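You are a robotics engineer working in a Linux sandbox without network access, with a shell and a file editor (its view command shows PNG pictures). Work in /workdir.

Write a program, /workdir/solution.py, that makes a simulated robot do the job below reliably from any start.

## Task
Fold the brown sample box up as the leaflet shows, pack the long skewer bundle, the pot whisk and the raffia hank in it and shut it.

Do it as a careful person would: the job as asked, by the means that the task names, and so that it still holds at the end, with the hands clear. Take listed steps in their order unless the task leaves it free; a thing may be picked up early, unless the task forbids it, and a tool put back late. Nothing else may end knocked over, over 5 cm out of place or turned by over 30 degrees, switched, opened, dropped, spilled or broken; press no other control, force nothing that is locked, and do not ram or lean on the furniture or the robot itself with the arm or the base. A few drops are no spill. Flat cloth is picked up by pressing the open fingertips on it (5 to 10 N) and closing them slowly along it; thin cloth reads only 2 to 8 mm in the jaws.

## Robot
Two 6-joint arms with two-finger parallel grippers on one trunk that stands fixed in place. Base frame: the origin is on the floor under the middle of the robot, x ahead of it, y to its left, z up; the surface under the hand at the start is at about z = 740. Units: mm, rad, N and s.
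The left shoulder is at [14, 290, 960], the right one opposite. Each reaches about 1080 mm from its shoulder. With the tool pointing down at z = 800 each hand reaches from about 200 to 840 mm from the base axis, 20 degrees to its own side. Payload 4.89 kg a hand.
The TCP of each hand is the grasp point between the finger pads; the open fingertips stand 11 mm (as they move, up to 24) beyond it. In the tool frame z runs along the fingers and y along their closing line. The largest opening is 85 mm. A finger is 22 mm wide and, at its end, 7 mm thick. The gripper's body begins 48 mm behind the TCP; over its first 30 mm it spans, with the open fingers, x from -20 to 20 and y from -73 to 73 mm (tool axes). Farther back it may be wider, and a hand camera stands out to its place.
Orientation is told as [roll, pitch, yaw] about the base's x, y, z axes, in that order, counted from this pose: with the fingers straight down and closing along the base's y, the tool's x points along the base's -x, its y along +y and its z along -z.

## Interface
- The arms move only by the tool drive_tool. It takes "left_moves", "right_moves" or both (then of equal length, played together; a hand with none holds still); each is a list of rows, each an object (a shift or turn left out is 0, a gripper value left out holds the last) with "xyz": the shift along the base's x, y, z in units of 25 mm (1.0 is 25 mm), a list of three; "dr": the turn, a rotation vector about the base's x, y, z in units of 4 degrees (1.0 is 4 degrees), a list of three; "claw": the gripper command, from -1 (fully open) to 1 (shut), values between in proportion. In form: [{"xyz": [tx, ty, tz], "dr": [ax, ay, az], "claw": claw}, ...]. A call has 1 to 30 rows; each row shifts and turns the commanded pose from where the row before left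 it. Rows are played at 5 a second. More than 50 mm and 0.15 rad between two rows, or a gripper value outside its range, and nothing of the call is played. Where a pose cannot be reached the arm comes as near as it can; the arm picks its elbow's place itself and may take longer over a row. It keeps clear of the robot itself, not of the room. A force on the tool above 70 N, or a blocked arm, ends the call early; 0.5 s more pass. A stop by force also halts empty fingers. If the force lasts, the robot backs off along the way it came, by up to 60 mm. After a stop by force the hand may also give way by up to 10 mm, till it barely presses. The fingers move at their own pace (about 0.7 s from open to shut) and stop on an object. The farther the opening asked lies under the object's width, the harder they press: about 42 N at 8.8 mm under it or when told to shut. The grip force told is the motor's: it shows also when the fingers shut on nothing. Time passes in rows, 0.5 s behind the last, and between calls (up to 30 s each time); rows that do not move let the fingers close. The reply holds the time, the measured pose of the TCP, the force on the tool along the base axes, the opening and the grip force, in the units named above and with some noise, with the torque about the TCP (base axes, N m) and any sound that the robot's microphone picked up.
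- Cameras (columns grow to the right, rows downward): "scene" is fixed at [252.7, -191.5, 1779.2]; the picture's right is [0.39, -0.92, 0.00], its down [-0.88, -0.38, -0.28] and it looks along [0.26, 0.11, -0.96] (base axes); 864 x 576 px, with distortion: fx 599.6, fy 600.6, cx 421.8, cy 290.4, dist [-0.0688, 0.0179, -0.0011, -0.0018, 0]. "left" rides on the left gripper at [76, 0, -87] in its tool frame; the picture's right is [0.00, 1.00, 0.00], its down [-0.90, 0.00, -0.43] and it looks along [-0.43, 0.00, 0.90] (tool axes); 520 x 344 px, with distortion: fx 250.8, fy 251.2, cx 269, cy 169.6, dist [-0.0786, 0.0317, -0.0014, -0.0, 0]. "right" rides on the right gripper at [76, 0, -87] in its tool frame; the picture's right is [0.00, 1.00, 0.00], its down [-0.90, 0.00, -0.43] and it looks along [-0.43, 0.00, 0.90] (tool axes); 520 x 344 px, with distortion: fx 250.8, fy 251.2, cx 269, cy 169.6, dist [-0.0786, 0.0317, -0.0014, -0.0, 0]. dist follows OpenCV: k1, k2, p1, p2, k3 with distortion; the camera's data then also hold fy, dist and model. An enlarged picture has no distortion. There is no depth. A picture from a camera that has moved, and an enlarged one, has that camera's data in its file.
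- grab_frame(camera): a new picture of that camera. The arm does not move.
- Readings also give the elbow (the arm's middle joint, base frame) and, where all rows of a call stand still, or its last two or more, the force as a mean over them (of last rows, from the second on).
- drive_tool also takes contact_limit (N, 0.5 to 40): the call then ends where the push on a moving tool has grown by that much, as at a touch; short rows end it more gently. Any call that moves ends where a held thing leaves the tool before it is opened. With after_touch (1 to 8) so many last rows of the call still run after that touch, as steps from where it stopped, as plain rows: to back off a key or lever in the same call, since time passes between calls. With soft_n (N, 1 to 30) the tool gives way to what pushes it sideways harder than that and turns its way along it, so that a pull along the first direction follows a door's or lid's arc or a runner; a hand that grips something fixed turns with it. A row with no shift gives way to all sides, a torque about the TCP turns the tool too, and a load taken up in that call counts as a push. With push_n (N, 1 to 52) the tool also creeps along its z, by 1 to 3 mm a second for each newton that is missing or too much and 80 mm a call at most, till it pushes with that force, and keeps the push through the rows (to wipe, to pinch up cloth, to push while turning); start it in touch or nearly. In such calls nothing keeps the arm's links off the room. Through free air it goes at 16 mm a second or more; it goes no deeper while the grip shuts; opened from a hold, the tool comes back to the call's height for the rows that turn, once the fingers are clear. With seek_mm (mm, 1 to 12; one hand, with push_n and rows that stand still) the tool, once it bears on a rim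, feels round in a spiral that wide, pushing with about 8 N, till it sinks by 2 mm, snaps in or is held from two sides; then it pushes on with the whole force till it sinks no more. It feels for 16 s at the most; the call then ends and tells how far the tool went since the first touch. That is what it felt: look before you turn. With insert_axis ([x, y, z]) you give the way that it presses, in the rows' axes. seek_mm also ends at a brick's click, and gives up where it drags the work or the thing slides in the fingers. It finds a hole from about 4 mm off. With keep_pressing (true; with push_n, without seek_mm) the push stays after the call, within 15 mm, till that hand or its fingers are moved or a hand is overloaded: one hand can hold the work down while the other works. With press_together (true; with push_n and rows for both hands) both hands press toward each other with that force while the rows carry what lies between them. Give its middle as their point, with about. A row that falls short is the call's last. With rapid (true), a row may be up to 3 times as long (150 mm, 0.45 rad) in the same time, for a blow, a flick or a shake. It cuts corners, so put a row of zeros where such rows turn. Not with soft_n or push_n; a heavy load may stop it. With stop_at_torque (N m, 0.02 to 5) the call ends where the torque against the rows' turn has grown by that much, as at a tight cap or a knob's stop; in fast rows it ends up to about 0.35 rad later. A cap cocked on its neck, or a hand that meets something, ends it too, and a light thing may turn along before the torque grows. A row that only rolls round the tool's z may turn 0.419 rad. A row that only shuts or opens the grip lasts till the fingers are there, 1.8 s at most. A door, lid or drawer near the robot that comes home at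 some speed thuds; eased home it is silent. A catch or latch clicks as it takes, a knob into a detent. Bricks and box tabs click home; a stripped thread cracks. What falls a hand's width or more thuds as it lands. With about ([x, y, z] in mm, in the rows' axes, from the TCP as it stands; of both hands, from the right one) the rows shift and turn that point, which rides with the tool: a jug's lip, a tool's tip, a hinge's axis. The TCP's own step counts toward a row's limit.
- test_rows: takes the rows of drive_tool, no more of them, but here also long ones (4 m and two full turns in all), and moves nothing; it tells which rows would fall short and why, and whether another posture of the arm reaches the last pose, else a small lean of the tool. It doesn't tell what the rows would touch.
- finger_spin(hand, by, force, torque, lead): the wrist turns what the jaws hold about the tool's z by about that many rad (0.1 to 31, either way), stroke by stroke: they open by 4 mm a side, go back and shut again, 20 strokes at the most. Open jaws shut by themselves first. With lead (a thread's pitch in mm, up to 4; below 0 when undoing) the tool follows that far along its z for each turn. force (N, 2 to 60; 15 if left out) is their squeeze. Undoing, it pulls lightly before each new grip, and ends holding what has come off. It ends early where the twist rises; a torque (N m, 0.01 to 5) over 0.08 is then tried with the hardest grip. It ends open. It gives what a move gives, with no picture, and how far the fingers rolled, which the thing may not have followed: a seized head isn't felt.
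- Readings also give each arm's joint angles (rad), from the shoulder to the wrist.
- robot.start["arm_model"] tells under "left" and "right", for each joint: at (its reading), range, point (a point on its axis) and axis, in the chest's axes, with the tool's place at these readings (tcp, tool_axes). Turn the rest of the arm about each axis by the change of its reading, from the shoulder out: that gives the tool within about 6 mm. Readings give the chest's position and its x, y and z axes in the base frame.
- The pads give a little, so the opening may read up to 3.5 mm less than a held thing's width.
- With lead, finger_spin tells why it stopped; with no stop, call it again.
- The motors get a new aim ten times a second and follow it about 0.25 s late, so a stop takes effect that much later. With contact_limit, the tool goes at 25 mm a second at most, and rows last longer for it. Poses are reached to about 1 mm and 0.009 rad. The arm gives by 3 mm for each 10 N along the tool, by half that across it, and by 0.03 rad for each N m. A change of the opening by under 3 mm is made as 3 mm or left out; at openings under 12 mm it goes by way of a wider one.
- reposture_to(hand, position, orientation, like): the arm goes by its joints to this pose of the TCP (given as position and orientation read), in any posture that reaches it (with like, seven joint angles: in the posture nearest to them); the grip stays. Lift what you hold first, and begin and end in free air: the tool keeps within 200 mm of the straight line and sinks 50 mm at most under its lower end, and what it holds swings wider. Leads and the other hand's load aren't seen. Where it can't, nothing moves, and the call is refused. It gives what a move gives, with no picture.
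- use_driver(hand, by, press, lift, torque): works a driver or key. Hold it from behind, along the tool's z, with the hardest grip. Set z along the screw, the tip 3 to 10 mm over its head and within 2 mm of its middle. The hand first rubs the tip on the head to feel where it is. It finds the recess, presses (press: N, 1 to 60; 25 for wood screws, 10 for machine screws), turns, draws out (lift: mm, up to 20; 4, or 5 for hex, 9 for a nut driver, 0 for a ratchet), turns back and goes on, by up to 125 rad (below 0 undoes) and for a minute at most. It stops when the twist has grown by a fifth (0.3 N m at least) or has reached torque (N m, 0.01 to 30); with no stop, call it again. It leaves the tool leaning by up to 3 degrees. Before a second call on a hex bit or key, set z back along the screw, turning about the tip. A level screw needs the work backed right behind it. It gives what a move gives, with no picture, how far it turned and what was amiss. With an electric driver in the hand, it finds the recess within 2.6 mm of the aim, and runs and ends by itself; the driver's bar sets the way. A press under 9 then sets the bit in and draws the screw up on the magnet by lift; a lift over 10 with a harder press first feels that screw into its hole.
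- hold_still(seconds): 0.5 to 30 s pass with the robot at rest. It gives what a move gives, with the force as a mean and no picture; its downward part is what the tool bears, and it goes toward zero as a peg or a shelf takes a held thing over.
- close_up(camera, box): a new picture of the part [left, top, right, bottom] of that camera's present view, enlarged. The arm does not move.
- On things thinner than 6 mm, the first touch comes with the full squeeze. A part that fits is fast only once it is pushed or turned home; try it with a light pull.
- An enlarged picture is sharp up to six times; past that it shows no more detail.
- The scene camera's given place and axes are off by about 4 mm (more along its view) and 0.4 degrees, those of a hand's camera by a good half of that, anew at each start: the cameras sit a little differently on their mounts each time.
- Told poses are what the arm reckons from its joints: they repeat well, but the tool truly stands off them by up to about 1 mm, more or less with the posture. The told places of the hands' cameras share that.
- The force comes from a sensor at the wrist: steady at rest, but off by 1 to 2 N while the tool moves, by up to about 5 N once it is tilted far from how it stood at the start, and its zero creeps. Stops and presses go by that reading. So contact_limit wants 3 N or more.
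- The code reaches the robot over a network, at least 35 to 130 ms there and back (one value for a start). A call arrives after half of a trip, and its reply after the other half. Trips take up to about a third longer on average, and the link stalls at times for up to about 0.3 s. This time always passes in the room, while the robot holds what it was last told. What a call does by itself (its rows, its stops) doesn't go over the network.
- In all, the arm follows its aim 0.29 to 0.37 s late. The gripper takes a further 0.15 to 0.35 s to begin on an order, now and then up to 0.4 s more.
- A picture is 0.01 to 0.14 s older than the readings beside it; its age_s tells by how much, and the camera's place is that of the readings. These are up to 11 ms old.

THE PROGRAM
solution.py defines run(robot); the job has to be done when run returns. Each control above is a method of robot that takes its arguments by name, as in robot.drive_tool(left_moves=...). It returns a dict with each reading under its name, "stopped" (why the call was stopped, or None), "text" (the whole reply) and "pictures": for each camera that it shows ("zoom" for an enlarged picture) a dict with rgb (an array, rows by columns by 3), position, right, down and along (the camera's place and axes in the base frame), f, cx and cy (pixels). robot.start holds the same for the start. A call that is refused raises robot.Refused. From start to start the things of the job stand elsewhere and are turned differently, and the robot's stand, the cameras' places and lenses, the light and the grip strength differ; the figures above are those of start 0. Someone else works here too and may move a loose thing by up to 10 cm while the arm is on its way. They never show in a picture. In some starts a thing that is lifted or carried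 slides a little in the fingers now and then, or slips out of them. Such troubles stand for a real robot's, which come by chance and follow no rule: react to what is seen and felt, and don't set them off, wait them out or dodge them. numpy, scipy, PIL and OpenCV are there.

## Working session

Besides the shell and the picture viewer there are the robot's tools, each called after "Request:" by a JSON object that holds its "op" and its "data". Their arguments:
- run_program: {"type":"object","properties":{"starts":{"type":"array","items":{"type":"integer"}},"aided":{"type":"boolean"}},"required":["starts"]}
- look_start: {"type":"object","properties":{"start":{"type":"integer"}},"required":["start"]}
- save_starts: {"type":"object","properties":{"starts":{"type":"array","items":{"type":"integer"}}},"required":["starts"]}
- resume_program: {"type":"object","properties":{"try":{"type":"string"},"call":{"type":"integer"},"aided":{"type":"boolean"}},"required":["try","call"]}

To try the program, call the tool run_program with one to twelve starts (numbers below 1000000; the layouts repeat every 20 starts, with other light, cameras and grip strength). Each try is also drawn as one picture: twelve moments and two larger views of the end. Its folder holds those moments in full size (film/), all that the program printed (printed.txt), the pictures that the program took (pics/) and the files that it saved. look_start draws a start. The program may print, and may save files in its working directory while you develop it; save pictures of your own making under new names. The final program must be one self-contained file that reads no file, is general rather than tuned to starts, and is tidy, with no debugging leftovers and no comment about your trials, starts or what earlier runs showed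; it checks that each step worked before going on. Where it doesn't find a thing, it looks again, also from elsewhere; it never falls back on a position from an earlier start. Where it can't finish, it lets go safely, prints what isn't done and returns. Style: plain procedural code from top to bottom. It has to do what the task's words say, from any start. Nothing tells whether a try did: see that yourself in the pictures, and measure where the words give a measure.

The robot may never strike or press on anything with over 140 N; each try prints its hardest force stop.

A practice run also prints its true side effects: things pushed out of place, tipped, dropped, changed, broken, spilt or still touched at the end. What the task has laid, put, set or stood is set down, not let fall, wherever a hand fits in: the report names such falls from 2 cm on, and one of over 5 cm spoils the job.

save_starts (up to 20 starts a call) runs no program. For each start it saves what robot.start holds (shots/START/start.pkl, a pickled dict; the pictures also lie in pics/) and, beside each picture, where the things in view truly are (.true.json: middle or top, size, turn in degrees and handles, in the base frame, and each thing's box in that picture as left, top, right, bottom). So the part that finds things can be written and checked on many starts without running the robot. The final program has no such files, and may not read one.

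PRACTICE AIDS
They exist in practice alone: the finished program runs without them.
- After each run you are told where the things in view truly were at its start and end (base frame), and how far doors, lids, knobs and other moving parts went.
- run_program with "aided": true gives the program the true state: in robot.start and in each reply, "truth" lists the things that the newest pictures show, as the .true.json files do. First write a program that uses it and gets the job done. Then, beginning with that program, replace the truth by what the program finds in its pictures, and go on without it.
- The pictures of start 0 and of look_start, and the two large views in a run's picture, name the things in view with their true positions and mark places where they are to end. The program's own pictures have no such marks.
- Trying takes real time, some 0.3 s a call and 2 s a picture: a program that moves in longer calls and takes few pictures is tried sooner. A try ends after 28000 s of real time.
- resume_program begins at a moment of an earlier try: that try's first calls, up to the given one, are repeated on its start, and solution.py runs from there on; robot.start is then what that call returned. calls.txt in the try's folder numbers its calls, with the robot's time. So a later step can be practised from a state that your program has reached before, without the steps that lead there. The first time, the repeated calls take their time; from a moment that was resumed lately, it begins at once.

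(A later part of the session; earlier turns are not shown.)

```bash
cd /workdir
sed -n '1,/checkpoint 4/p' runs/048_start36/log.txt | cut -c1-165; grep -n "TROUBLE\|stopped\|gap\|reach\|checkpoint" runs/048_start36/log.txt | cut -c1-220
```

```text
resumed
[123] let_go:595 L(-0.9,54.6,25.9) F(-1,-1,-2) w0.0/33N |d -1.5,-0.4,0.2 NS=89 FS=88 NFE=92 FFE=92 NBE=-42 FBE=-42
[124] hover:437 L(0.7,54.2,55.1) F(-2,-0,-1) w0.0/33N R(-10.3,-219.1,280.5) F(-0,0,0) w85.1 |d -1.5,-0.4,0.2 
  [125] LOCATE True 1.00 at 438.2,126.5,-1.4 err 1.0,1.3,-0.2 
[126] hold_down:588 L(1.7,53.5,8.4) F(-1,-1,-0) w0.0/31N |d -1.0,-1.3,0.2 
[127] keep_pressing:575 L(1.7,53.8,7.6) F(-8,-2,36) w0.0/31N |d -0.8,-1.3,0.3 
[128] look:427 R(-0.8,-183.5,283.1) F(0,-0,-0) w85.1 |d -0.6,-1.1,0.3 
  [129] LOCATE True 1.00 at 438.3,126.1,-1.4 err 0.7,0.7,-0.3 FW=1(0) WT=-0 IW=-0
[130] prise:614 R(-0.7,-120.9,12.5) F(0,1,-0) w70.5 |d -0.3,-0.5,0.2 
[131] prise:616 R(-0.7,-111.2,2.9) F(0,-22,2) w73.2/12N |d 0.3,1.9,0.2 
[132] prise:619 R(-0.8,-89.3,40.4) F(1,-8,4) w71.6/5N |d 0.5,2.5,-0.3 WT=49 IW=15
[133] prise:620 R(-1.0,-121.7,10.5) F(0,1,-0) w70.5 |d 0.7,1.9,-0.4 WT=22
[134] look:427 R(-0.6,-182.9,282.2) F(0,0,-1) w83.2 |d 0.9,1.9,-0.4 
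  [135] LOCATE True 0.99 at 440.2,128.7,-1.6 err 1.0,0.7,0.2 FW=2(1) WT=21(22) IW=1(1)
[136] roll_front:716 R(-1.1,-138.2,39.5) F(-1,1,0) w69.5 |d -1.0,-1.3,-0.1 
[137] roll_front:717 R(-1.2,-105.7,55.2) F(-1,-1,-1) w69.9 |d -1.0,-1.5,-0.1 tilt2 FW=7 WT=30 IW=4 BW=2
[138] roll_front:718 R(-0.5,-42.5,71.9) F(1,-2,0) w30.8 |d -1.0,-1.7,-0.2 FW=82 WT=35 IW=5
[139] roll_front:719 R(-0.1,-24.6,31.2) F(-1,-1,9) w31.2 |d -0.8,-1.7,-0.2 FS=90 FW=91 WT=98 IW=13
[140] roll_front:719 R(-0.1,-24.6,31.2) F(-1,-1,9) w31.2 |d -0.8,-1.7,-0.2 
[141] roll_front:720 R(0.0,-79.1,97.3) F(0,1,-0) w30.4 |d -0.8,-1.7,-0.2 FW=52 WT=56
[142] look:427 R(-0.8,16.3,282.8) F(0,0,-1) w85.1 |d -0.8,-1.7,-0.2 
  [143] LOCATE True 0.97 at 439.9,127.7,-1.6 err 0.5,0.7,0.1 FW=51(52) WT=50(56) IW=11(1)
[144] tuck_front:733 R(-62.2,-124.6,75.1) F(-1,1,0) w42.4 |d -0.5,-0.7,-0.1 
[145] tuck_front:734 R(-61.9,-119.1,50.0) F(-1,1,0) w42.4 |d -0.5,-0.7,-0.1 
[146] tuck_front:735 R(-60.9,-50.6,35.2) F(0,-3,3) w41.6 |d -0.5,-0.7,-0.1 FW=91 WT=85 IW=4
[147] tuck_front:735 R(-60.3,-57.9,15.1) F(2,0,-1) w26.8/7N |d -0.5,-0.7,-0.1 NS=91 WT=97 IW=46 // stopped in row 9 (right hand): the held thing left the tool; the c
[148] tuck_front:735 R(-60.5,-57.9,14.5) F(1,-6,11) w26.4/6N |d -0.5,-0.7,-0.1 
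[149] tuck_front:740 R(-60.8,-57.4,7.9) F(2,-2,5) w27.9/5N |d -0.5,-0.7,-0.1 IW=50
[150] tuck_front:740 R(-61.0,-59.5,7.5) F(-0,-5,2) w29.6/8N |d -0.7,-0.7,-0.2 IW=54
[151] tuck_front:740 R(-61.5,-68.3,9.2) F(-2,-17,9) w14.1/41N |d -0.7,-0.3,-0.3 tilt1 NFE=90 FFE=90 WT=70 IW=110
[152] tuck_front:740 R(-61.3,-68.0,10.1) F(-3,-6,6) w14.1/37N |d -0.5,0.1,-0.3 tilt1 
[153] tuck_front:740 R(-61.2,-66.1,10.6) F(-1,-1,5) w10.1/38N |d -0.5,0.1,-0.3 tilt2 
[154] tuck_front:740 R(-61.3,-66.1,7.8) F(-1,3,-4) w9.1/35N |d -0.5,-0.3,-0.3 WT=69 IW=112
[155] tuck_front:740 R(-60.9,-66.2,6.6) F(-7,-5,34) w9.1/36N |d -0.5,-0.5,-0.3 WT=71 IW=109
[156] tuck_front:741 R(-61.1,-65.9,0.2) F(-4,-1,16) w31.5 |d -0.5,-0.5,-0.3 WT=76 IW=102
[157] tuck_front:742 R(-60.5,-66.5,59.1) F(0,0,-0) w30.0 |d -0.5,-0.5,-0.3 
[158] look:427 R(0.3,16.7,281.5) F(0,-0,-1) w85.1 |d -0.5,-0.5,-0.3 
  [159] LOCATE True 0.95 at 439.9,127.7,-1.8 err 0.5,0.5,0.1 FW=89(89) WT=3(77) IW=0(102)
[160] look:427 R(0.3,16.7,281.6) F(0,0,-1) w85.1 |d -0.5,-0.5,-0.1 
  [161] LOCATE True 0.97 at 439.9,126.8,-1.9 err 0.5,-0.4,0.1 
[162] press_front:748 R(-20.1,-63.0,49.8) F(0,1,-0) w0.0/33N |d -0.5,0.0,-0.1 
[163] press_front:749 R(-20.0,-62.0,39.8) F(-6,-2,30) w0.0/31N |d -0.5,0.0,-0.1 WT=94 IW=85 // heard: click, click
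[164] press_front:750 R(-19.8,-63.6,59.5) F(0,0,-0) w0.0/32N |d -0.5,0.0,-0.1 
[165] look:427 R(0.6,16.3,281.4) F(0,0,-1) w85.1 |d -0.5,0.0,-0.1 
  [166] LOCATE True 0.96 at 439.9,127.6,-1.9 err 0.5,0.8,0.1 FW=89(89) WT=3(94) IW=1(85)
[167] look:427 R(0.6,16.5,281.8) F(1,0,-0) w85.1 |d -0.5,-0.8,-0.1 
  [168] LOCATE True 0.95 at 440.2,126.7,-1.8 err 0.8,-0.1,0.2 
[169] let_go:595 L(-1.5,53.8,25.2) F(-1,-1,-2) w0.0/33N |d -2.6,-0.5,-0.2 
== checkpoint 4 call 169 t=409.1
26:[147] tuck_front:735 R(-60.3,-57.9,15.1) F(2,0,-1) w26.8/7N |d -0.5,-0.7,-0.1 NS=91 WT=97 IW=46 // stopped in row 9 (right hand): the held thing left the tool; the commanded pose is now the
49:== checkpoint 4 call 169 t=409.1
71:== checkpoint 5 call 190 t=462.5
89:== checkpoint 6 call 207 t=505.5
107:== checkpoint 7 call 224 t=551.9
125:== checkpoint 8 call 241 t=600.2
147:== checkpoint 9 call 262 t=663.8
164:[280] set_down:961 R(-3.8,-35.1,6.5) F(0,-0,0) w22.8/41N |d 0.4,0.1,-0.2  // stopped in row 13 (right hand): the force on the tool changed by as much as was asked; the
184:[300] set_down:961 R(-2.3,0.7,7.3) F(1,1,0) w21.7/41N |d -0.1,-1.7,-0.1  // stopped in row 13 (right hand): the force on the tool changed by as much as was asked; the
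205:[320] set_down:961 R(-2.9,38.2,7.4) F(0,-1,2) w27.9/41N |d -0.1,-1.7,-0.1  // stopped in row 13 (right hand): the force on the tool changed by as much as was asked; the
213:== checkpoint 10 call 325 t=783.7
227:== checkpoint 11 call 338 t=823.2
```

View /workdir/runs/048_start36/film.png

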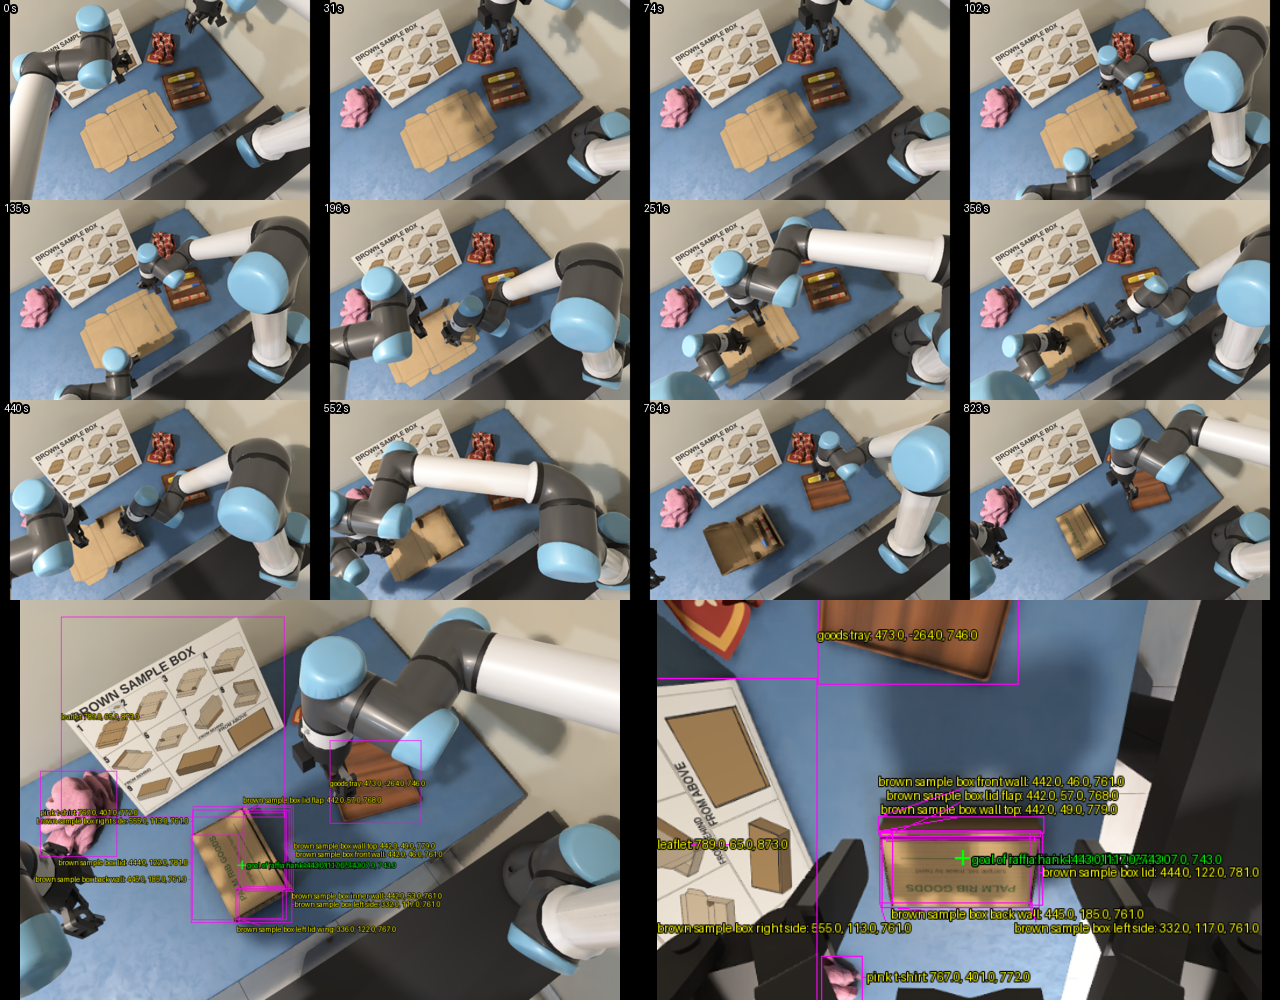

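```bash
cd /workdir && grep -n "70 N" runs/046_start36/log.txt | cut -c1-250; sed -n '/checkpoint 5/,$p' runs/048_start36/log.txt | grep -v "look:\|hover:" | cut -c1-150
```

```text
28:[35] slide_blank:546 L(-151.7,125.4,0.1) F(-0,1,-0) w0.0/34N R(128.8,-130.1,0.2) F(-0,0,-0) w0.0/33N |d -0.2,-0.6,-0.1  // stopped in row 3 (left hand): the force on the tool passed its limit at 70 N (the readings
== checkpoint 5 call 190 t=462.5
  [192] LOCATE True 1.00 at 437.0,126.8,-1.9 err -0.8,1.0,-0.0 
[193] hold_down:588 R(-61.8,154.9,8.4) F(-1,1,1) w0.0/31N |d 0.8,-1.0,0.0 
[194] keep_pressing:575 R(-61.8,155.0,7.6) F(-6,-5,30) w0.0/31N |d 0.8,-1.0,0.0 
  [196] LOCATE True 1.00 at 436.8,126.2,-1.8 err -1.0,0.4,-0.0 FW=2(0)
[197] prise:614 L(108.2,179.9,12.4) F(-0,1,0) w70.5 |d 0.9,-0.5,-0.1 
[198] prise:616 L(98.7,181.4,6.0) F(21,3,-0) w73.2/11N |d 0.6,0.8,0.6 FW=6
[199] prise:619 L(87.5,181.4,27.1) F(10,3,4) w72.0/7N |d 0.6,0.8,0.6 FW=53
[200] prise:620 L(109.3,180.1,10.3) F(-1,0,-0) w70.5 |d 0.6,0.8,0.6 FW=24
[201] fold_over:631 L(74.7,179.7,24.3) F(4,0,-4) w70.9 |d 0.6,0.8,0.6 FW=84
[202] fold_over:634 L(69.4,180.1,12.8) F(-0,0,4) w29.6 |d 0.6,0.8,0.6 FW=158
[203] fold_over:634 L(69.4,180.1,12.7) F(-1,0,4) w29.6 |d 0.6,0.8,0.6 
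[204] fold_over:636 L(115.2,179.8,47.2) F(-1,0,-0) w29.6 |d 0.6,0.8,0.6 FW=90
  [206] LOCATE True 1.00 at 436.2,127.5,-1.6 err -1.2,0.3,-0.3 FW=90(90)
[207] let_go:595 R(-60.5,154.4,22.6) F(-0,1,-0) w0.0/32N |d 1.5,-1.2,0.4 
== checkpoint 6 call 207 t=505.5
  [209] LOCATE True 0.99 at 438.4,126.9,-1.5 err 0.8,0.6,-0.3 
[210] hold_down:588 L(61.4,194.7,8.2) F(-2,-1,-1) w0.0/32N |d -0.8,-0.6,0.3 
[211] keep_pressing:575 L(61.5,194.7,7.6) F(-7,-4,30) w0.0/31N |d -0.8,-0.6,0.3 
  [213] LOCATE True 0.98 at 437.9,127.0,-1.4 err 0.3,0.5,-0.2 NW=2(0)
[214] prise:614 R(-108.7,181.3,11.4) F(0,1,-0) w69.9 |d -0.3,-0.5,0.2 
[215] prise:616 R(-97.4,181.2,2.6) F(-15,1,1) w72.0/9N |d 3.5,-0.2,0.2 
[216] prise:619 R(-84.6,181.2,25.7) F(-12,-3,5) w72.0/8N |d 5.8,0.0,0.4 NW=50
[217] prise:620 R(-109.1,180.8,9.5) F(0,1,-1) w69.9 |d 5.8,0.0,0.4 NW=22
[218] fold_over:631 R(-74.4,181.2,23.8) F(-4,2,-2) w70.5 |d 5.8,0.0,0.4 NW=76
[219] fold_over:634 R(-68.5,181.4,14.2) F(-0,0,4) w30.0 |d 5.8,0.0,0.4 NW=150
[220] fold_over:634 R(-68.5,181.4,14.2) F(0,0,4) w30.0 |d 5.8,0.0,0.4 
[221] fold_over:636 R(-114.7,180.5,45.9) F(0,1,-1) w29.6 |d 5.8,0.0,0.4 NW=86
  [223] LOCATE True 0.99 at 444.1,127.8,-1.0 err 0.4,0.8,0.0 NW=87(86)
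[224] let_go:595 L(57.6,193.0,26.2) F(-2,-1,-2) w0.0/33N |d -2.9,-1.0,0.1 
== checkpoint 7 call 224 t=551.9
  [226] LOCATE True 1.00 at 441.4,127.2,-0.7 err 0.1,0.5,0.2 
[227] hold_down:588 R(0.2,128.2,8.0) F(-1,1,1) w0.0/31N |d -0.1,-0.5,-0.2 
[228] keep_pressing:575 R(0.4,128.4,7.4) F(-7,-5,36) w0.0/31N |d -0.1,-0.5,-0.2 
  [230] LOCATE True 1.00 at 440.9,128.5,-0.9 err -0.9,1.7,0.1 FLA=-1(0)
[231] prise:614 L(0.7,238.7,11.2) F(-1,-0,0) w69.2 |d 0.9,-1.7,-0.1 
[232] prise:616 L(0.9,226.9,3.1) F(-1,17,2) w71.6/9N |d 0.9,-1.7,-0.1 
[233] prise:619 L(1.0,215.5,26.0) F(-3,14,7) w71.6/9N |d 0.9,-2.0,-0.0 FLA=50
[234] prise:620 L(1.3,239.4,8.9) F(-1,0,-0) w69.2 |d 0.9,-2.0,-0.0 FLA=22
[235] fold_over:631 L(0.7,205.2,23.8) F(-1,5,-3) w69.5 |d 0.9,-2.0,-0.0 FLA=76
[236] fold_over:634 L(1.1,205.5,20.6) F(-2,3,5) w30.4 |d 0.9,-2.0,-0.0 FLA=125
[237] fold_over:636 L(0.6,245.4,45.9) F(-1,-0,-0) w30.0 |d 0.9,-2.0,-0.0 FLA=70
  [240] LOCATE True 1.00 at 441.2,128.5,-0.8 err -0.5,1.8,0.1 FLA=72(70)
[241] let_go:595 R(0.3,126.7,19.3) F(-1,1,-0) w0.0/33N |d 0.5,-2.0,-0.1 
== checkpoint 8 call 241 t=600.2
  [243] LOCATE True 1.00 at 441.8,127.2,-0.8 err -0.0,0.8,0.1 
[244] hold_down:588 R(0.1,-18.2,8.2) F(-1,1,0) w0.0/33N |d 0.0,-0.8,-0.1 
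[245] keep_pressing:575 R(0.2,-18.3,7.6) F(-6,-2,25) w0.0/32N |d 0.0,-0.6,-0.1 
  [247] LOCATE True 1.00 at 441.9,127.4,-0.8 err 0.1,0.8,0.1 BW=2(0) LID=-3(0)
[248] lift_by_flap:815 L(-0.6,248.6,44.2) F(-2,-0,-1) w30.0 |d -0.1,-0.8,-0.1 
[249] lift_by_flap:816 L(-0.0,237.6,12.5) F(-1,-1,-0) w2.9/35N |d -0.1,-0.6,-0.1 FLA=72
[250] lift_by_flap:818 L(0.1,213.3,91.2) F(1,2,1) w2.9/36N |d 0.3,-0.6,-0.1 BW=25 LID=4 FLA=68
[251] lift_by_flap:819 L(-0.0,206.7,128.2) F(-1,0,-0) w30.0 |d 0.3,-0.6,-0.1 BW=17
[252] raise_back:847 L(1.0,206.8,257.5) F(-1,-0,0) w30.0 |d 0.3,-0.6,-0.1 
  [254] LOCATE True 1.00 at 442.4,127.4,-0.8 err 0.2,0.6,0.1 BW=17(17) LID=-0(0)
[255] push_back_wall_up:829 L(1.0,278.6,16.9) F(-2,-1,-2) w0.0/30N |d -0.2,-0.6,-0.1 
[256] push_back_wall_up:830 L(0.9,85.3,98.2) F(-1,1,-1) w0.0/31N |d -0.2,-0.4,-0.2 BW=80 LID=10
[257] push_back_wall_up:830 L(1.4,78.2,95.2) F(-2,1,-1) w0.0/31N |d -0.2,-0.4,-0.2 BW=84
[258] raise_back:845 L(0.0,256.2,87.5) F(-2,-2,-2) w0.0/29N |d 0.0,-0.4,-0.3 BW=37
[259] raise_back:847 L(0.1,256.3,218.1) F(-3,-1,-2) w0.0/29N |d 0.0,-0.4,-0.3 
  [261] LOCATE True 1.00 at 442.6,126.7,-0.9 err 0.0,-0.3,0.2 BW=36(37) LID=2(1)
[262] let_go:595 R(0.0,-17.3,27.0) F(-0,1,-1) w0.0/33N |d -0.0,0.3,-0.2 
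== checkpoint 9 call 262 t=663.8
  [264] LOCATE True 1.00 at 442.2,127.0,-0.9 err -0.4,-0.0,0.2 
[266] seek_good:923 R(-51.5,-398.7,382.3) F(1,1,-0) w85.1 |d 0.5,0.0,-0.1 
  [267] SPOT skewer bundle uv [ -21. -374.] a -105 err -1,1,0 z15 tilt0
[268] pick:941 R(-22.3,-375.4,170.0) F(0,0,-0) w85.1 |d 0.5,0.0,-0.2 
  [269] SPOT skewer bundle uv [ -20. -373.] a -105 err 0,2,0 z15 tilt0
[270] pick:949 R(-21.1,-374.4,70.5) F(1,1,-0) w47.1 |d 0.4,0.0,-0.1 
[271] pick:950 R(-21.0,-374.5,7.3) F(0,1,-1) w47.1 |d 0.4,0.0,-0.1 
[272] pick:952 R(-20.9,-374.5,7.5) F(0,1,-1) w22.8/41N |d 0.4,0.0,-0.1 
[273] pick:955 R(-21.6,-374.2,54.9) F(1,0,-1) w22.8/41N |d 0.4,0.0,-0.1 
  [274] LOCATE True 1.00 at 442.2,126.9,-0.9 err -0.4,-0.1,0.1 
[275] put_in:978 R(-1.2,-35.4,54.4) F(0,0,-1) w22.8/41N |d 0.4,0.1,-0.2 
  [276] LOCATE True 0.11 at 442.2,126.9,-0.8 err -0.4,-0.1,0.2 
[277] put_in:978 R(-1.0,-35.6,54.5) F(0,0,-1) w22.8/41N |d 0.4,0.1,-0.2 
  [278] SPOT skewer bundle uv [  3. -35.] a 180 err 5,1,0 z62 tilt0
[279] put_in:983 R(-4.4,-35.8,55.3) F(0,0,-1) w22.8/41N |d 0.4,0.1,-0.2 
[280] set_down:961 R(-3.8,-35.1,6.5) F(0,-0,0) w22.8/41N |d 0.4,0.1,-0.2  // stopped in row 13 (right hand): the force on the tool changed by as much 
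[281] set_down:965 R(-4.0,-35.2,8.0) F(0,0,-0) w29.3 |d 0.2,-3.9,-0.2 
[282] set_down:966 R(-4.1,-35.8,68.2) F(-0,0,-1) w29.3 |d 0.2,-3.9,-0.2 
  [284] LOCATE True 1.00 at 442.5,124.6,-1.0 err 0.1,1.6,0.0 
  [285] SPOT skewer bundle uv [ -3. -35.] a 180 err 1,1,0 z14 tilt0
[286] seek_good:923 R(-50.0,-395.6,381.5) F(0,0,-1) w84.7 |d -0.1,-1.6,-0.0 
  [287] SPOT pot whisk uv [  35. -388.] a 75 err -2,1,0 z13 tilt0
[288] pick:941 R(35.1,-388.6,169.8) F(0,1,-0) w84.7 |d -0.2,-1.6,-0.1 
  [289] SPOT pot whisk uv [  37. -388.] a 75 err 0,1,0 z13 tilt0
[290] pick:949 R(37.4,-388.0,70.3) F(1,1,-1) w46.0 |d -0.4,-1.6,-0.0 
[291] pick:950 R(38.1,-388.2,7.9) F(1,0,-1) w46.0 |d -0.4,-1.6,-0.0 
[292] pick:952 R(37.7,-388.4,8.5) F(1,0,-1) w22.0/41N |d -0.4,-1.6,-0.0 
[293] pick:955 R(37.4,-388.4,55.3) F(0,1,-1) w22.0/41N |d -0.4,-1.6,-0.0 
  [294] LOCATE True 1.00 at 442.5,124.6,-1.0 err 0.4,1.6,0.0 
[295] put_in:978 R(-0.1,0.9,55.0) F(1,-0,-1) w21.7/41N |d -0.1,-1.6,-0.1 
  [296] LOCATE True 1.00 at 442.5,124.7,-1.0 err 0.1,1.7,0.1 
[297] put_in:978 R(0.1,0.6,55.2) F(1,0,-1) w21.7/41N |d -0.1,-1.7,-0.1 
  [298] SPOT pot whisk uv [ 3. -1.] a -4 err 2,-2,-4 z59 tilt0
[299] put_in:983 R(-1.9,0.9,55.1) F(1,0,-1) w21.7/41N |d -0.1,-1.7,-0.1 
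[300] set_down:961 R(-2.3,0.7,7.3) F(1,1,0) w21.7/41N |d -0.1,-1.7,-0.1  // stopped in row 13 (right hand): the force on the tool changed by as much a
[301] set_down:965 R(-2.2,0.8,8.9) F(1,1,-0) w27.9 |d -0.1,-1.7,-0.1 
[302] set_down:966 R(-2.5,0.4,68.7) F(1,1,-1) w27.9 |d -0.1,-1.7,-0.1 
  [304] LOCATE True 1.00 at 442.6,124.6,-1.0 err 0.2,1.6,0.1 
  [305] SPOT skewer bundle uv [ -3. -36.] a 180 err 2,2,0 z14 tilt0
  [305] SPOT pot whisk uv [-0.  3.] a 1 err 2,2,1 z12 tilt0
[306] seek_good:923 R(-49.7,-395.5,382.0) F(1,1,-1) w84.7 |d -0.1,-1.6,-0.1 
  [307] SPOT raffia hank uv [  93. -402.] a -105 err -2,1,0 z13 tilt0
[308] pick:941 R(93.7,-402.0,169.9) F(1,1,-0) w84.7 |d -0.2,-1.6,-0.1 
  [309] SPOT raffia hank uv [  95. -402.] a -104 err 0,1,1 z13 tilt0
[310] pick:949 R(95.3,-402.0,70.1) F(0,0,-1) w52.1 |d -0.2,-1.6,-0.1 
[311] pick:950 R(95.7,-402.3,7.8) F(1,0,-1) w52.1 |d -0.2,-1.6,-0.1 
[312] pick:952 R(95.8,-402.5,8.3) F(1,0,-1) w27.9/40N |d -0.2,-1.6,-0.1 
[313] pick:955 R(95.8,-402.1,55.8) F(1,0,-1) w27.9/42N |d -0.2,-1.6,-0.1 
  [314] LOCATE True 1.00 at 442.4,124.5,-0.9 err 0.1,1.5,0.2 
[315] put_in:978 R(0.8,38.1,55.6) F(1,0,-1) w27.9/41N |d -0.0,-1.5,-0.1 
  [316] LOCATE True 1.00 at 442.5,124.7,-0.9 err 0.1,1.7,0.1 
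[317] put_in:978 R(0.7,37.8,55.7) F(1,0,-1) w27.9/41N |d -0.1,-1.7,-0.1 
  [318] SPOT raffia hank uv [ 4. 40.] a 180 err 4,1,0 z61 tilt0
[319] put_in:983 R(-3.2,37.8,55.9) F(1,0,-1) w27.9/41N |d -0.1,-1.7,-0.1 
[320] set_down:961 R(-2.9,38.2,7.4) F(0,-1,2) w27.9/41N |d -0.1,-1.7,-0.1  // stopped in row 13 (right hand): the force on the tool changed by as much
[321] set_down:965 R(-3.1,38.3,8.9) F(0,0,-1) w33.6 |d -0.1,-1.7,-0.1 
[322] set_down:966 R(-3.5,38.2,69.0) F(0,1,-1) w33.6 |d -0.1,-1.7,-0.1 
  [324] LOCATE True 1.00 at 442.5,124.7,-1.0 err 0.1,1.7,0.1 
  [325] SPOT skewer bundle uv [ -3. -36.] a 180 err 1,2,0 z15 tilt0
  [325] SPOT pot whisk uv [-0.  4.] a 7 err 1,7,6 z12 tilt0
  [325] SPOT raffia hank uv [-4. 39.] a 180 err 0,1,0 z12 tilt0
== checkpoint 10 call 325 t=783.7
  [327] LOCATE True 1.00 at 442.3,124.4,-1.0 err -0.1,1.4,0.1 
[328] guide_flap:1012 R(-0.1,-69.7,41.3) F(0,1,-1) w0.0/30N |d 0.1,-1.4,-0.1 
[329] keep_pressing:575 R(-0.0,-69.1,40.4) F(-4,-2,19) w0.0/31N |d 0.3,-1.4,-0.1 
[330] push_back_wall_up:829 L(-0.4,257.9,84.5) F(-3,-1,-2) w0.0/33N |d 0.3,-1.4,-0.1 
[331] push_back_wall_up:830 L(0.3,77.2,95.5) F(-3,1,-0) w0.0/31N |d 0.4,-1.4,-0.1 BW=87 LID=6
[332] shut_lid:1023 L(-0.1,0.3,51.8) F(-2,9,13) w0.0/31N |d 1.4,-7.4,-0.1 NBE=114 FBE=114 BW=92 LID=79 FLA=113
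[333] shut_lid:1024 R(-0.3,-94.8,53.9) F(0,1,-1) w0.0/30N |d 1.0,-9.1,-0.1 NBE=101 FBE=101 LID=84 FLA=94
[334] shut_lid:1026 R(-10.7,-219.8,280.2) F(1,1,-2) w85.1 |d 1.1,-9.4,-0.1 NBE=97 FBE=97
[335] shut_lid:1029 L(-0.1,-2.6,41.4) F(-4,1,10) w0.0/31N |d 1.1,-9.4,-0.1 NBE=93 FBE=91 LID=92 FLA=88
[336] shut_lid:1031 L(-0.5,-2.6,67.8) F(-2,-0,-1) w0.0/33N |d 1.1,-9.4,-0.1 NBE=90 FBE=89 BW=86
  [338] LOCATE True 1.00 at 443.2,116.2,-1.3 err -0.1,1.2,-0.2 BW=91(86) LID=92(92)
== checkpoint 11 call 338 t=823.2
```

```bash
cd /workdir && sed -n '1,/checkpoint lay_square/p' runs/046_start36/log.txt | grep -v "survey\|lay_square:" | cut -c1-210
```

```text
  calib left [ 0.2 -0.6 -0.3 -2.3  0.5  0. ] share 0.99 err -0.5,1.0,0.3
  calib right [ 0.9  2.3  1.3 -1.3  1.8 -0.8] share 0.97 err 0.3,0.7,0.3
[14] feel_table:496 L(0.1,-0.7,26.1) F(-0,-0,-0) w0.0/33N |d 0.5,-1.0,-0.1 
[15] feel_table:497 L(0.6,-1.1,2.6) F(-0,0,0) w0.0/31N |d 0.5,-1.0,-0.1  // stopped in row 14 (left hand): the force on the tool changed by as much as was asked; the 
[16] feel_table:501 L(16.9,338.9,462.2) F(0,0,-0) w85.1 |d 0.5,-1.0,-0.3 
[17] feel_table:496 R(-0.7,0.6,24.6) F(-0,0,0) w0.0/30N |d 0.5,-1.0,-0.1 
[18] feel_table:497 R(-0.5,0.6,2.8) F(0,0,1) w0.0/31N |d 0.5,-1.0,-0.1  // stopped in row 13 (right hand): the force on the tool changed by as much as was asked; the
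[19] feel_table:501 R(42.2,-188.3,462.3) F(-0,1,0) w85.1 |d 0.5,-1.0,-0.3 
[20] slide_blank:538 L(-154.6,127.9,200.1) F(-1,0,-0) w0.0/33N R(130.5,-131.6,200.4) F(0,-1,0) w0.0/33N |d 0.5,-1.0,-0.1 
  [22] LOCATE True 0.92 at 438.2,25.6,-2.7 err 0.2,0.6,0.1 
[23] slide_blank:541 L(-154.5,128.0,12.5) F(-1,0,-0) w0.0/34N R(131.3,-131.6,12.1) F(-0,-0,0) w0.0/33N |d -0.2,-0.6,-0.1 
[24] slide_blank:542 L(-154.4,127.8,0.3) F(-3,2,10) w0.0/33N R(131.1,-131.6,0.1) F(-0,0,-0) w0.0/33N |d -0.2,-0.6,-0.1 
[25] slide_blank:546 L(-153.1,127.0,0.1) F(-0,0,1) w0.0/33N R(130.6,-131.2,-0.0) F(-2,-0,4) w0.0/33N |d -0.2,-0.6,-0.1  // stopped in row 3 (left hand): the force on the tool changed by as much as was asked; th
[26] slide_blank:549 L(-153.9,127.5,199.7) F(-1,0,-1) w0.0/33N R(130.2,-131.3,199.3) F(-0,0,0) w0.0/33N |d -0.2,-0.6,-0.1 
  [29] LOCATE True 0.98 at 438.2,26.2,-2.7 err 0.2,1.2,0.3 
[30] slide_blank:538 L(-154.7,127.6,199.2) F(-1,1,0) w0.0/33N R(130.4,-132.4,199.3) F(0,0,0) w0.0/33N |d -0.2,-1.2,-0.1 
  [32] LOCATE True 0.91 at 438.2,25.6,-2.7 err 0.2,0.6,0.1 
[33] slide_blank:541 L(-154.3,127.3,11.4) F(-0,0,-1) w0.0/34N R(131.5,-132.1,11.2) F(0,1,0) w0.0/33N |d -0.2,-0.6,-0.1 
[34] slide_blank:542 L(-154.6,127.4,0.2) F(-2,2,6) w0.0/33N R(131.2,-132.5,0.1) F(-0,-1,4) w0.0/33N |d -0.2,-0.6,-0.1 
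[35] slide_blank:546 L(-151.7,125.4,0.1) F(-0,1,-0) w0.0/34N R(128.8,-130.1,0.2) F(-0,0,-0) w0.0/33N |d -0.2,-0.6,-0.1  // stopped in row 3 (left hand): the force on the tool passed its limit at 70 N (the readi
[36] slide_blank:549 L(-151.6,125.3,199.8) F(-1,0,-0) w0.0/33N R(129.2,-130.5,200.3) F(-0,-0,0) w0.0/33N |d -0.2,-0.6,-0.1 
  [39] LOCATE True 0.99 at 438.1,26.2,-2.7 err 0.1,1.2,0.3 
[40] slide_blank:538 L(-153.7,128.6,200.0) F(-1,1,0) w0.0/29N R(130.8,-132.5,200.0) F(0,0,0) w0.0/33N |d -0.1,-1.2,-0.1 
  [42] LOCATE True 0.92 at 438.1,25.6,-2.7 err 0.1,0.6,0.0 
[43] slide_blank:541 L(-154.2,128.1,11.7) F(-1,0,0) w0.0/30N R(130.8,-132.1,12.0) F(-0,-0,0) w0.0/34N |d -0.1,-0.6,-0.0 
[44] slide_blank:542 L(-154.2,128.0,-0.0) F(-1,0,-0) w0.0/30N R(130.5,-131.8,-0.0) F(-0,-0,2) w0.0/32N |d -0.1,-0.6,-0.0 
[45] slide_blank:546 L(-154.1,127.8,0.0) F(-0,-0,2) w0.0/30N R(130.3,-131.8,0.1) F(-0,-0,0) w0.0/33N |d -0.1,-0.6,-0.0  // stopped in row 2 (left hand): the force on the tool changed by as much as was asked; th
[46] slide_blank:549 L(-154.5,128.2,199.1) F(-0,1,-0) w0.0/30N R(130.3,-132.0,199.1) F(0,-0,-0) w0.0/33N |d -0.1,-0.6,-0.0 
  [49] LOCATE True 0.99 at 438.0,26.1,-2.7 err 0.0,1.1,0.3 
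[50] slide_blank:538 L(-154.3,128.5,199.1) F(-1,0,-0) w0.0/33N R(130.4,-131.5,198.9) F(0,0,0) w0.0/33N |d -0.0,-1.1,-0.1 
  [52] LOCATE True 0.95 at 438.4,25.9,-2.7 err 0.4,0.9,0.0 
[53] slide_blank:541 L(-153.8,128.1,10.8) F(-1,0,-1) w0.0/32N R(130.5,-131.0,10.4) F(-0,0,0) w0.0/33N |d -0.4,-0.9,-0.0 
[54] slide_blank:542 L(-154.0,128.1,0.2) F(-1,2,5) w0.0/33N R(130.6,-131.1,0.2) F(-1,-0,3) w0.0/33N |d -0.4,-0.9,-0.0 
[55] slide_blank:546 L(-151.2,126.6,0.1) F(1,-0,3) w0.0/33N R(129.8,-130.1,0.0) F(-2,1,4) w0.0/33N |d -0.4,-0.9,-0.0  // stopped in row 3 (left hand): the force on the tool changed by as much as was asked; the 
[56] slide_blank:549 L(-153.0,127.5,198.5) F(-1,0,-1) w0.0/34N R(129.6,-130.5,198.8) F(0,0,0) w0.0/33N |d -0.4,-0.9,-0.0 
  [60] LOCATE True 0.98 at 438.1,26.0,-2.7 err 0.1,1.0,0.3 
[61] slide_blank:538 L(-154.9,127.7,200.5) F(-1,0,0) w0.0/30N R(130.7,-131.5,200.2) F(0,1,0) w0.0/33N |d -0.1,-1.0,-0.1 
  [63] LOCATE True 0.94 at 438.2,25.7,-2.7 err 0.2,0.7,0.1 
[64] slide_blank:541 L(-154.6,128.1,12.4) F(-1,1,-0) w0.0/30N R(131.5,-130.9,11.8) F(0,0,0) w0.0/33N |d -0.2,-0.7,-0.1 
[65] slide_blank:542 L(-154.5,127.9,0.1) F(-1,0,-0) w0.0/29N R(130.8,-131.6,0.1) F(0,1,2) w0.0/33N |d -0.2,-0.7,-0.1 
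[66] slide_blank:546 L(-152.8,210.7,0.3) F(-1,1,-0) w0.0/30N R(116.7,-18.8,-0.1) F(-2,-1,4) w0.0/33N |d -5.0,98.5,1.8 
[67] slide_blank:548 L(-161.7,214.1,0.4) F(-1,1,-0) w0.0/29N R(121.5,-22.8,-0.0) F(-0,0,-0) w0.0/34N |d -4.8,98.5,1.8 
[68] slide_blank:549 L(-161.1,214.6,200.2) F(-1,0,-1) w0.0/29N R(121.4,-23.2,199.4) F(-0,0,-0) w0.0/33N |d -4.8,98.5,1.8 
  [71] LOCATE True 0.99 at 433.5,125.5,-0.7 err 0.5,1.5,0.3 
== checkpoint lay_square call 71 t=150.4
```

```bash
cd /workdir && wc -l src/*.py dev/*.py && cat build.py
```

```text
  241 src/a_core.py
  200 src/b_see.py
  123 src/c_stage.py
  285 src/d_fold.py
  186 src/e_pack.py
   63 src/f_run.py
   21 dev/cam.py
   56 dev/clear.py
   13 dev/d_all.py
    9 dev/d_push.py
   21 dev/d_reach.py
    6 dev/d_res.py
    5 dev/d_stage.py
   40 dev/dry.py
   93 dev/hook.py
  113 dev/lib.py
    2 dev/off.py
   43 dev/offl.py
   16 dev/sheet.py
  139 dev/steps.py
   14 dev/t1.py
   17 dev/top.py
 1706 total
"""build.py            -> final solution.py
   build.py driver.py  -> program + dev hook + driver"""
import sys, glob
s = ''.join(open(f).read() for f in sorted(glob.glob('/workdir/src/[a-z]_*.py')))
if len(sys.argv) > 1: s += '\n\n' + open('/workdir/dev/hook.py').read() + '\n\n' + open(sys.argv[1]).read()
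compile(s, 'solution.py', 'exec'); open('/workdir/solution.py', 'w').write(s); print(len(s.splitlines()), 'lines')
```

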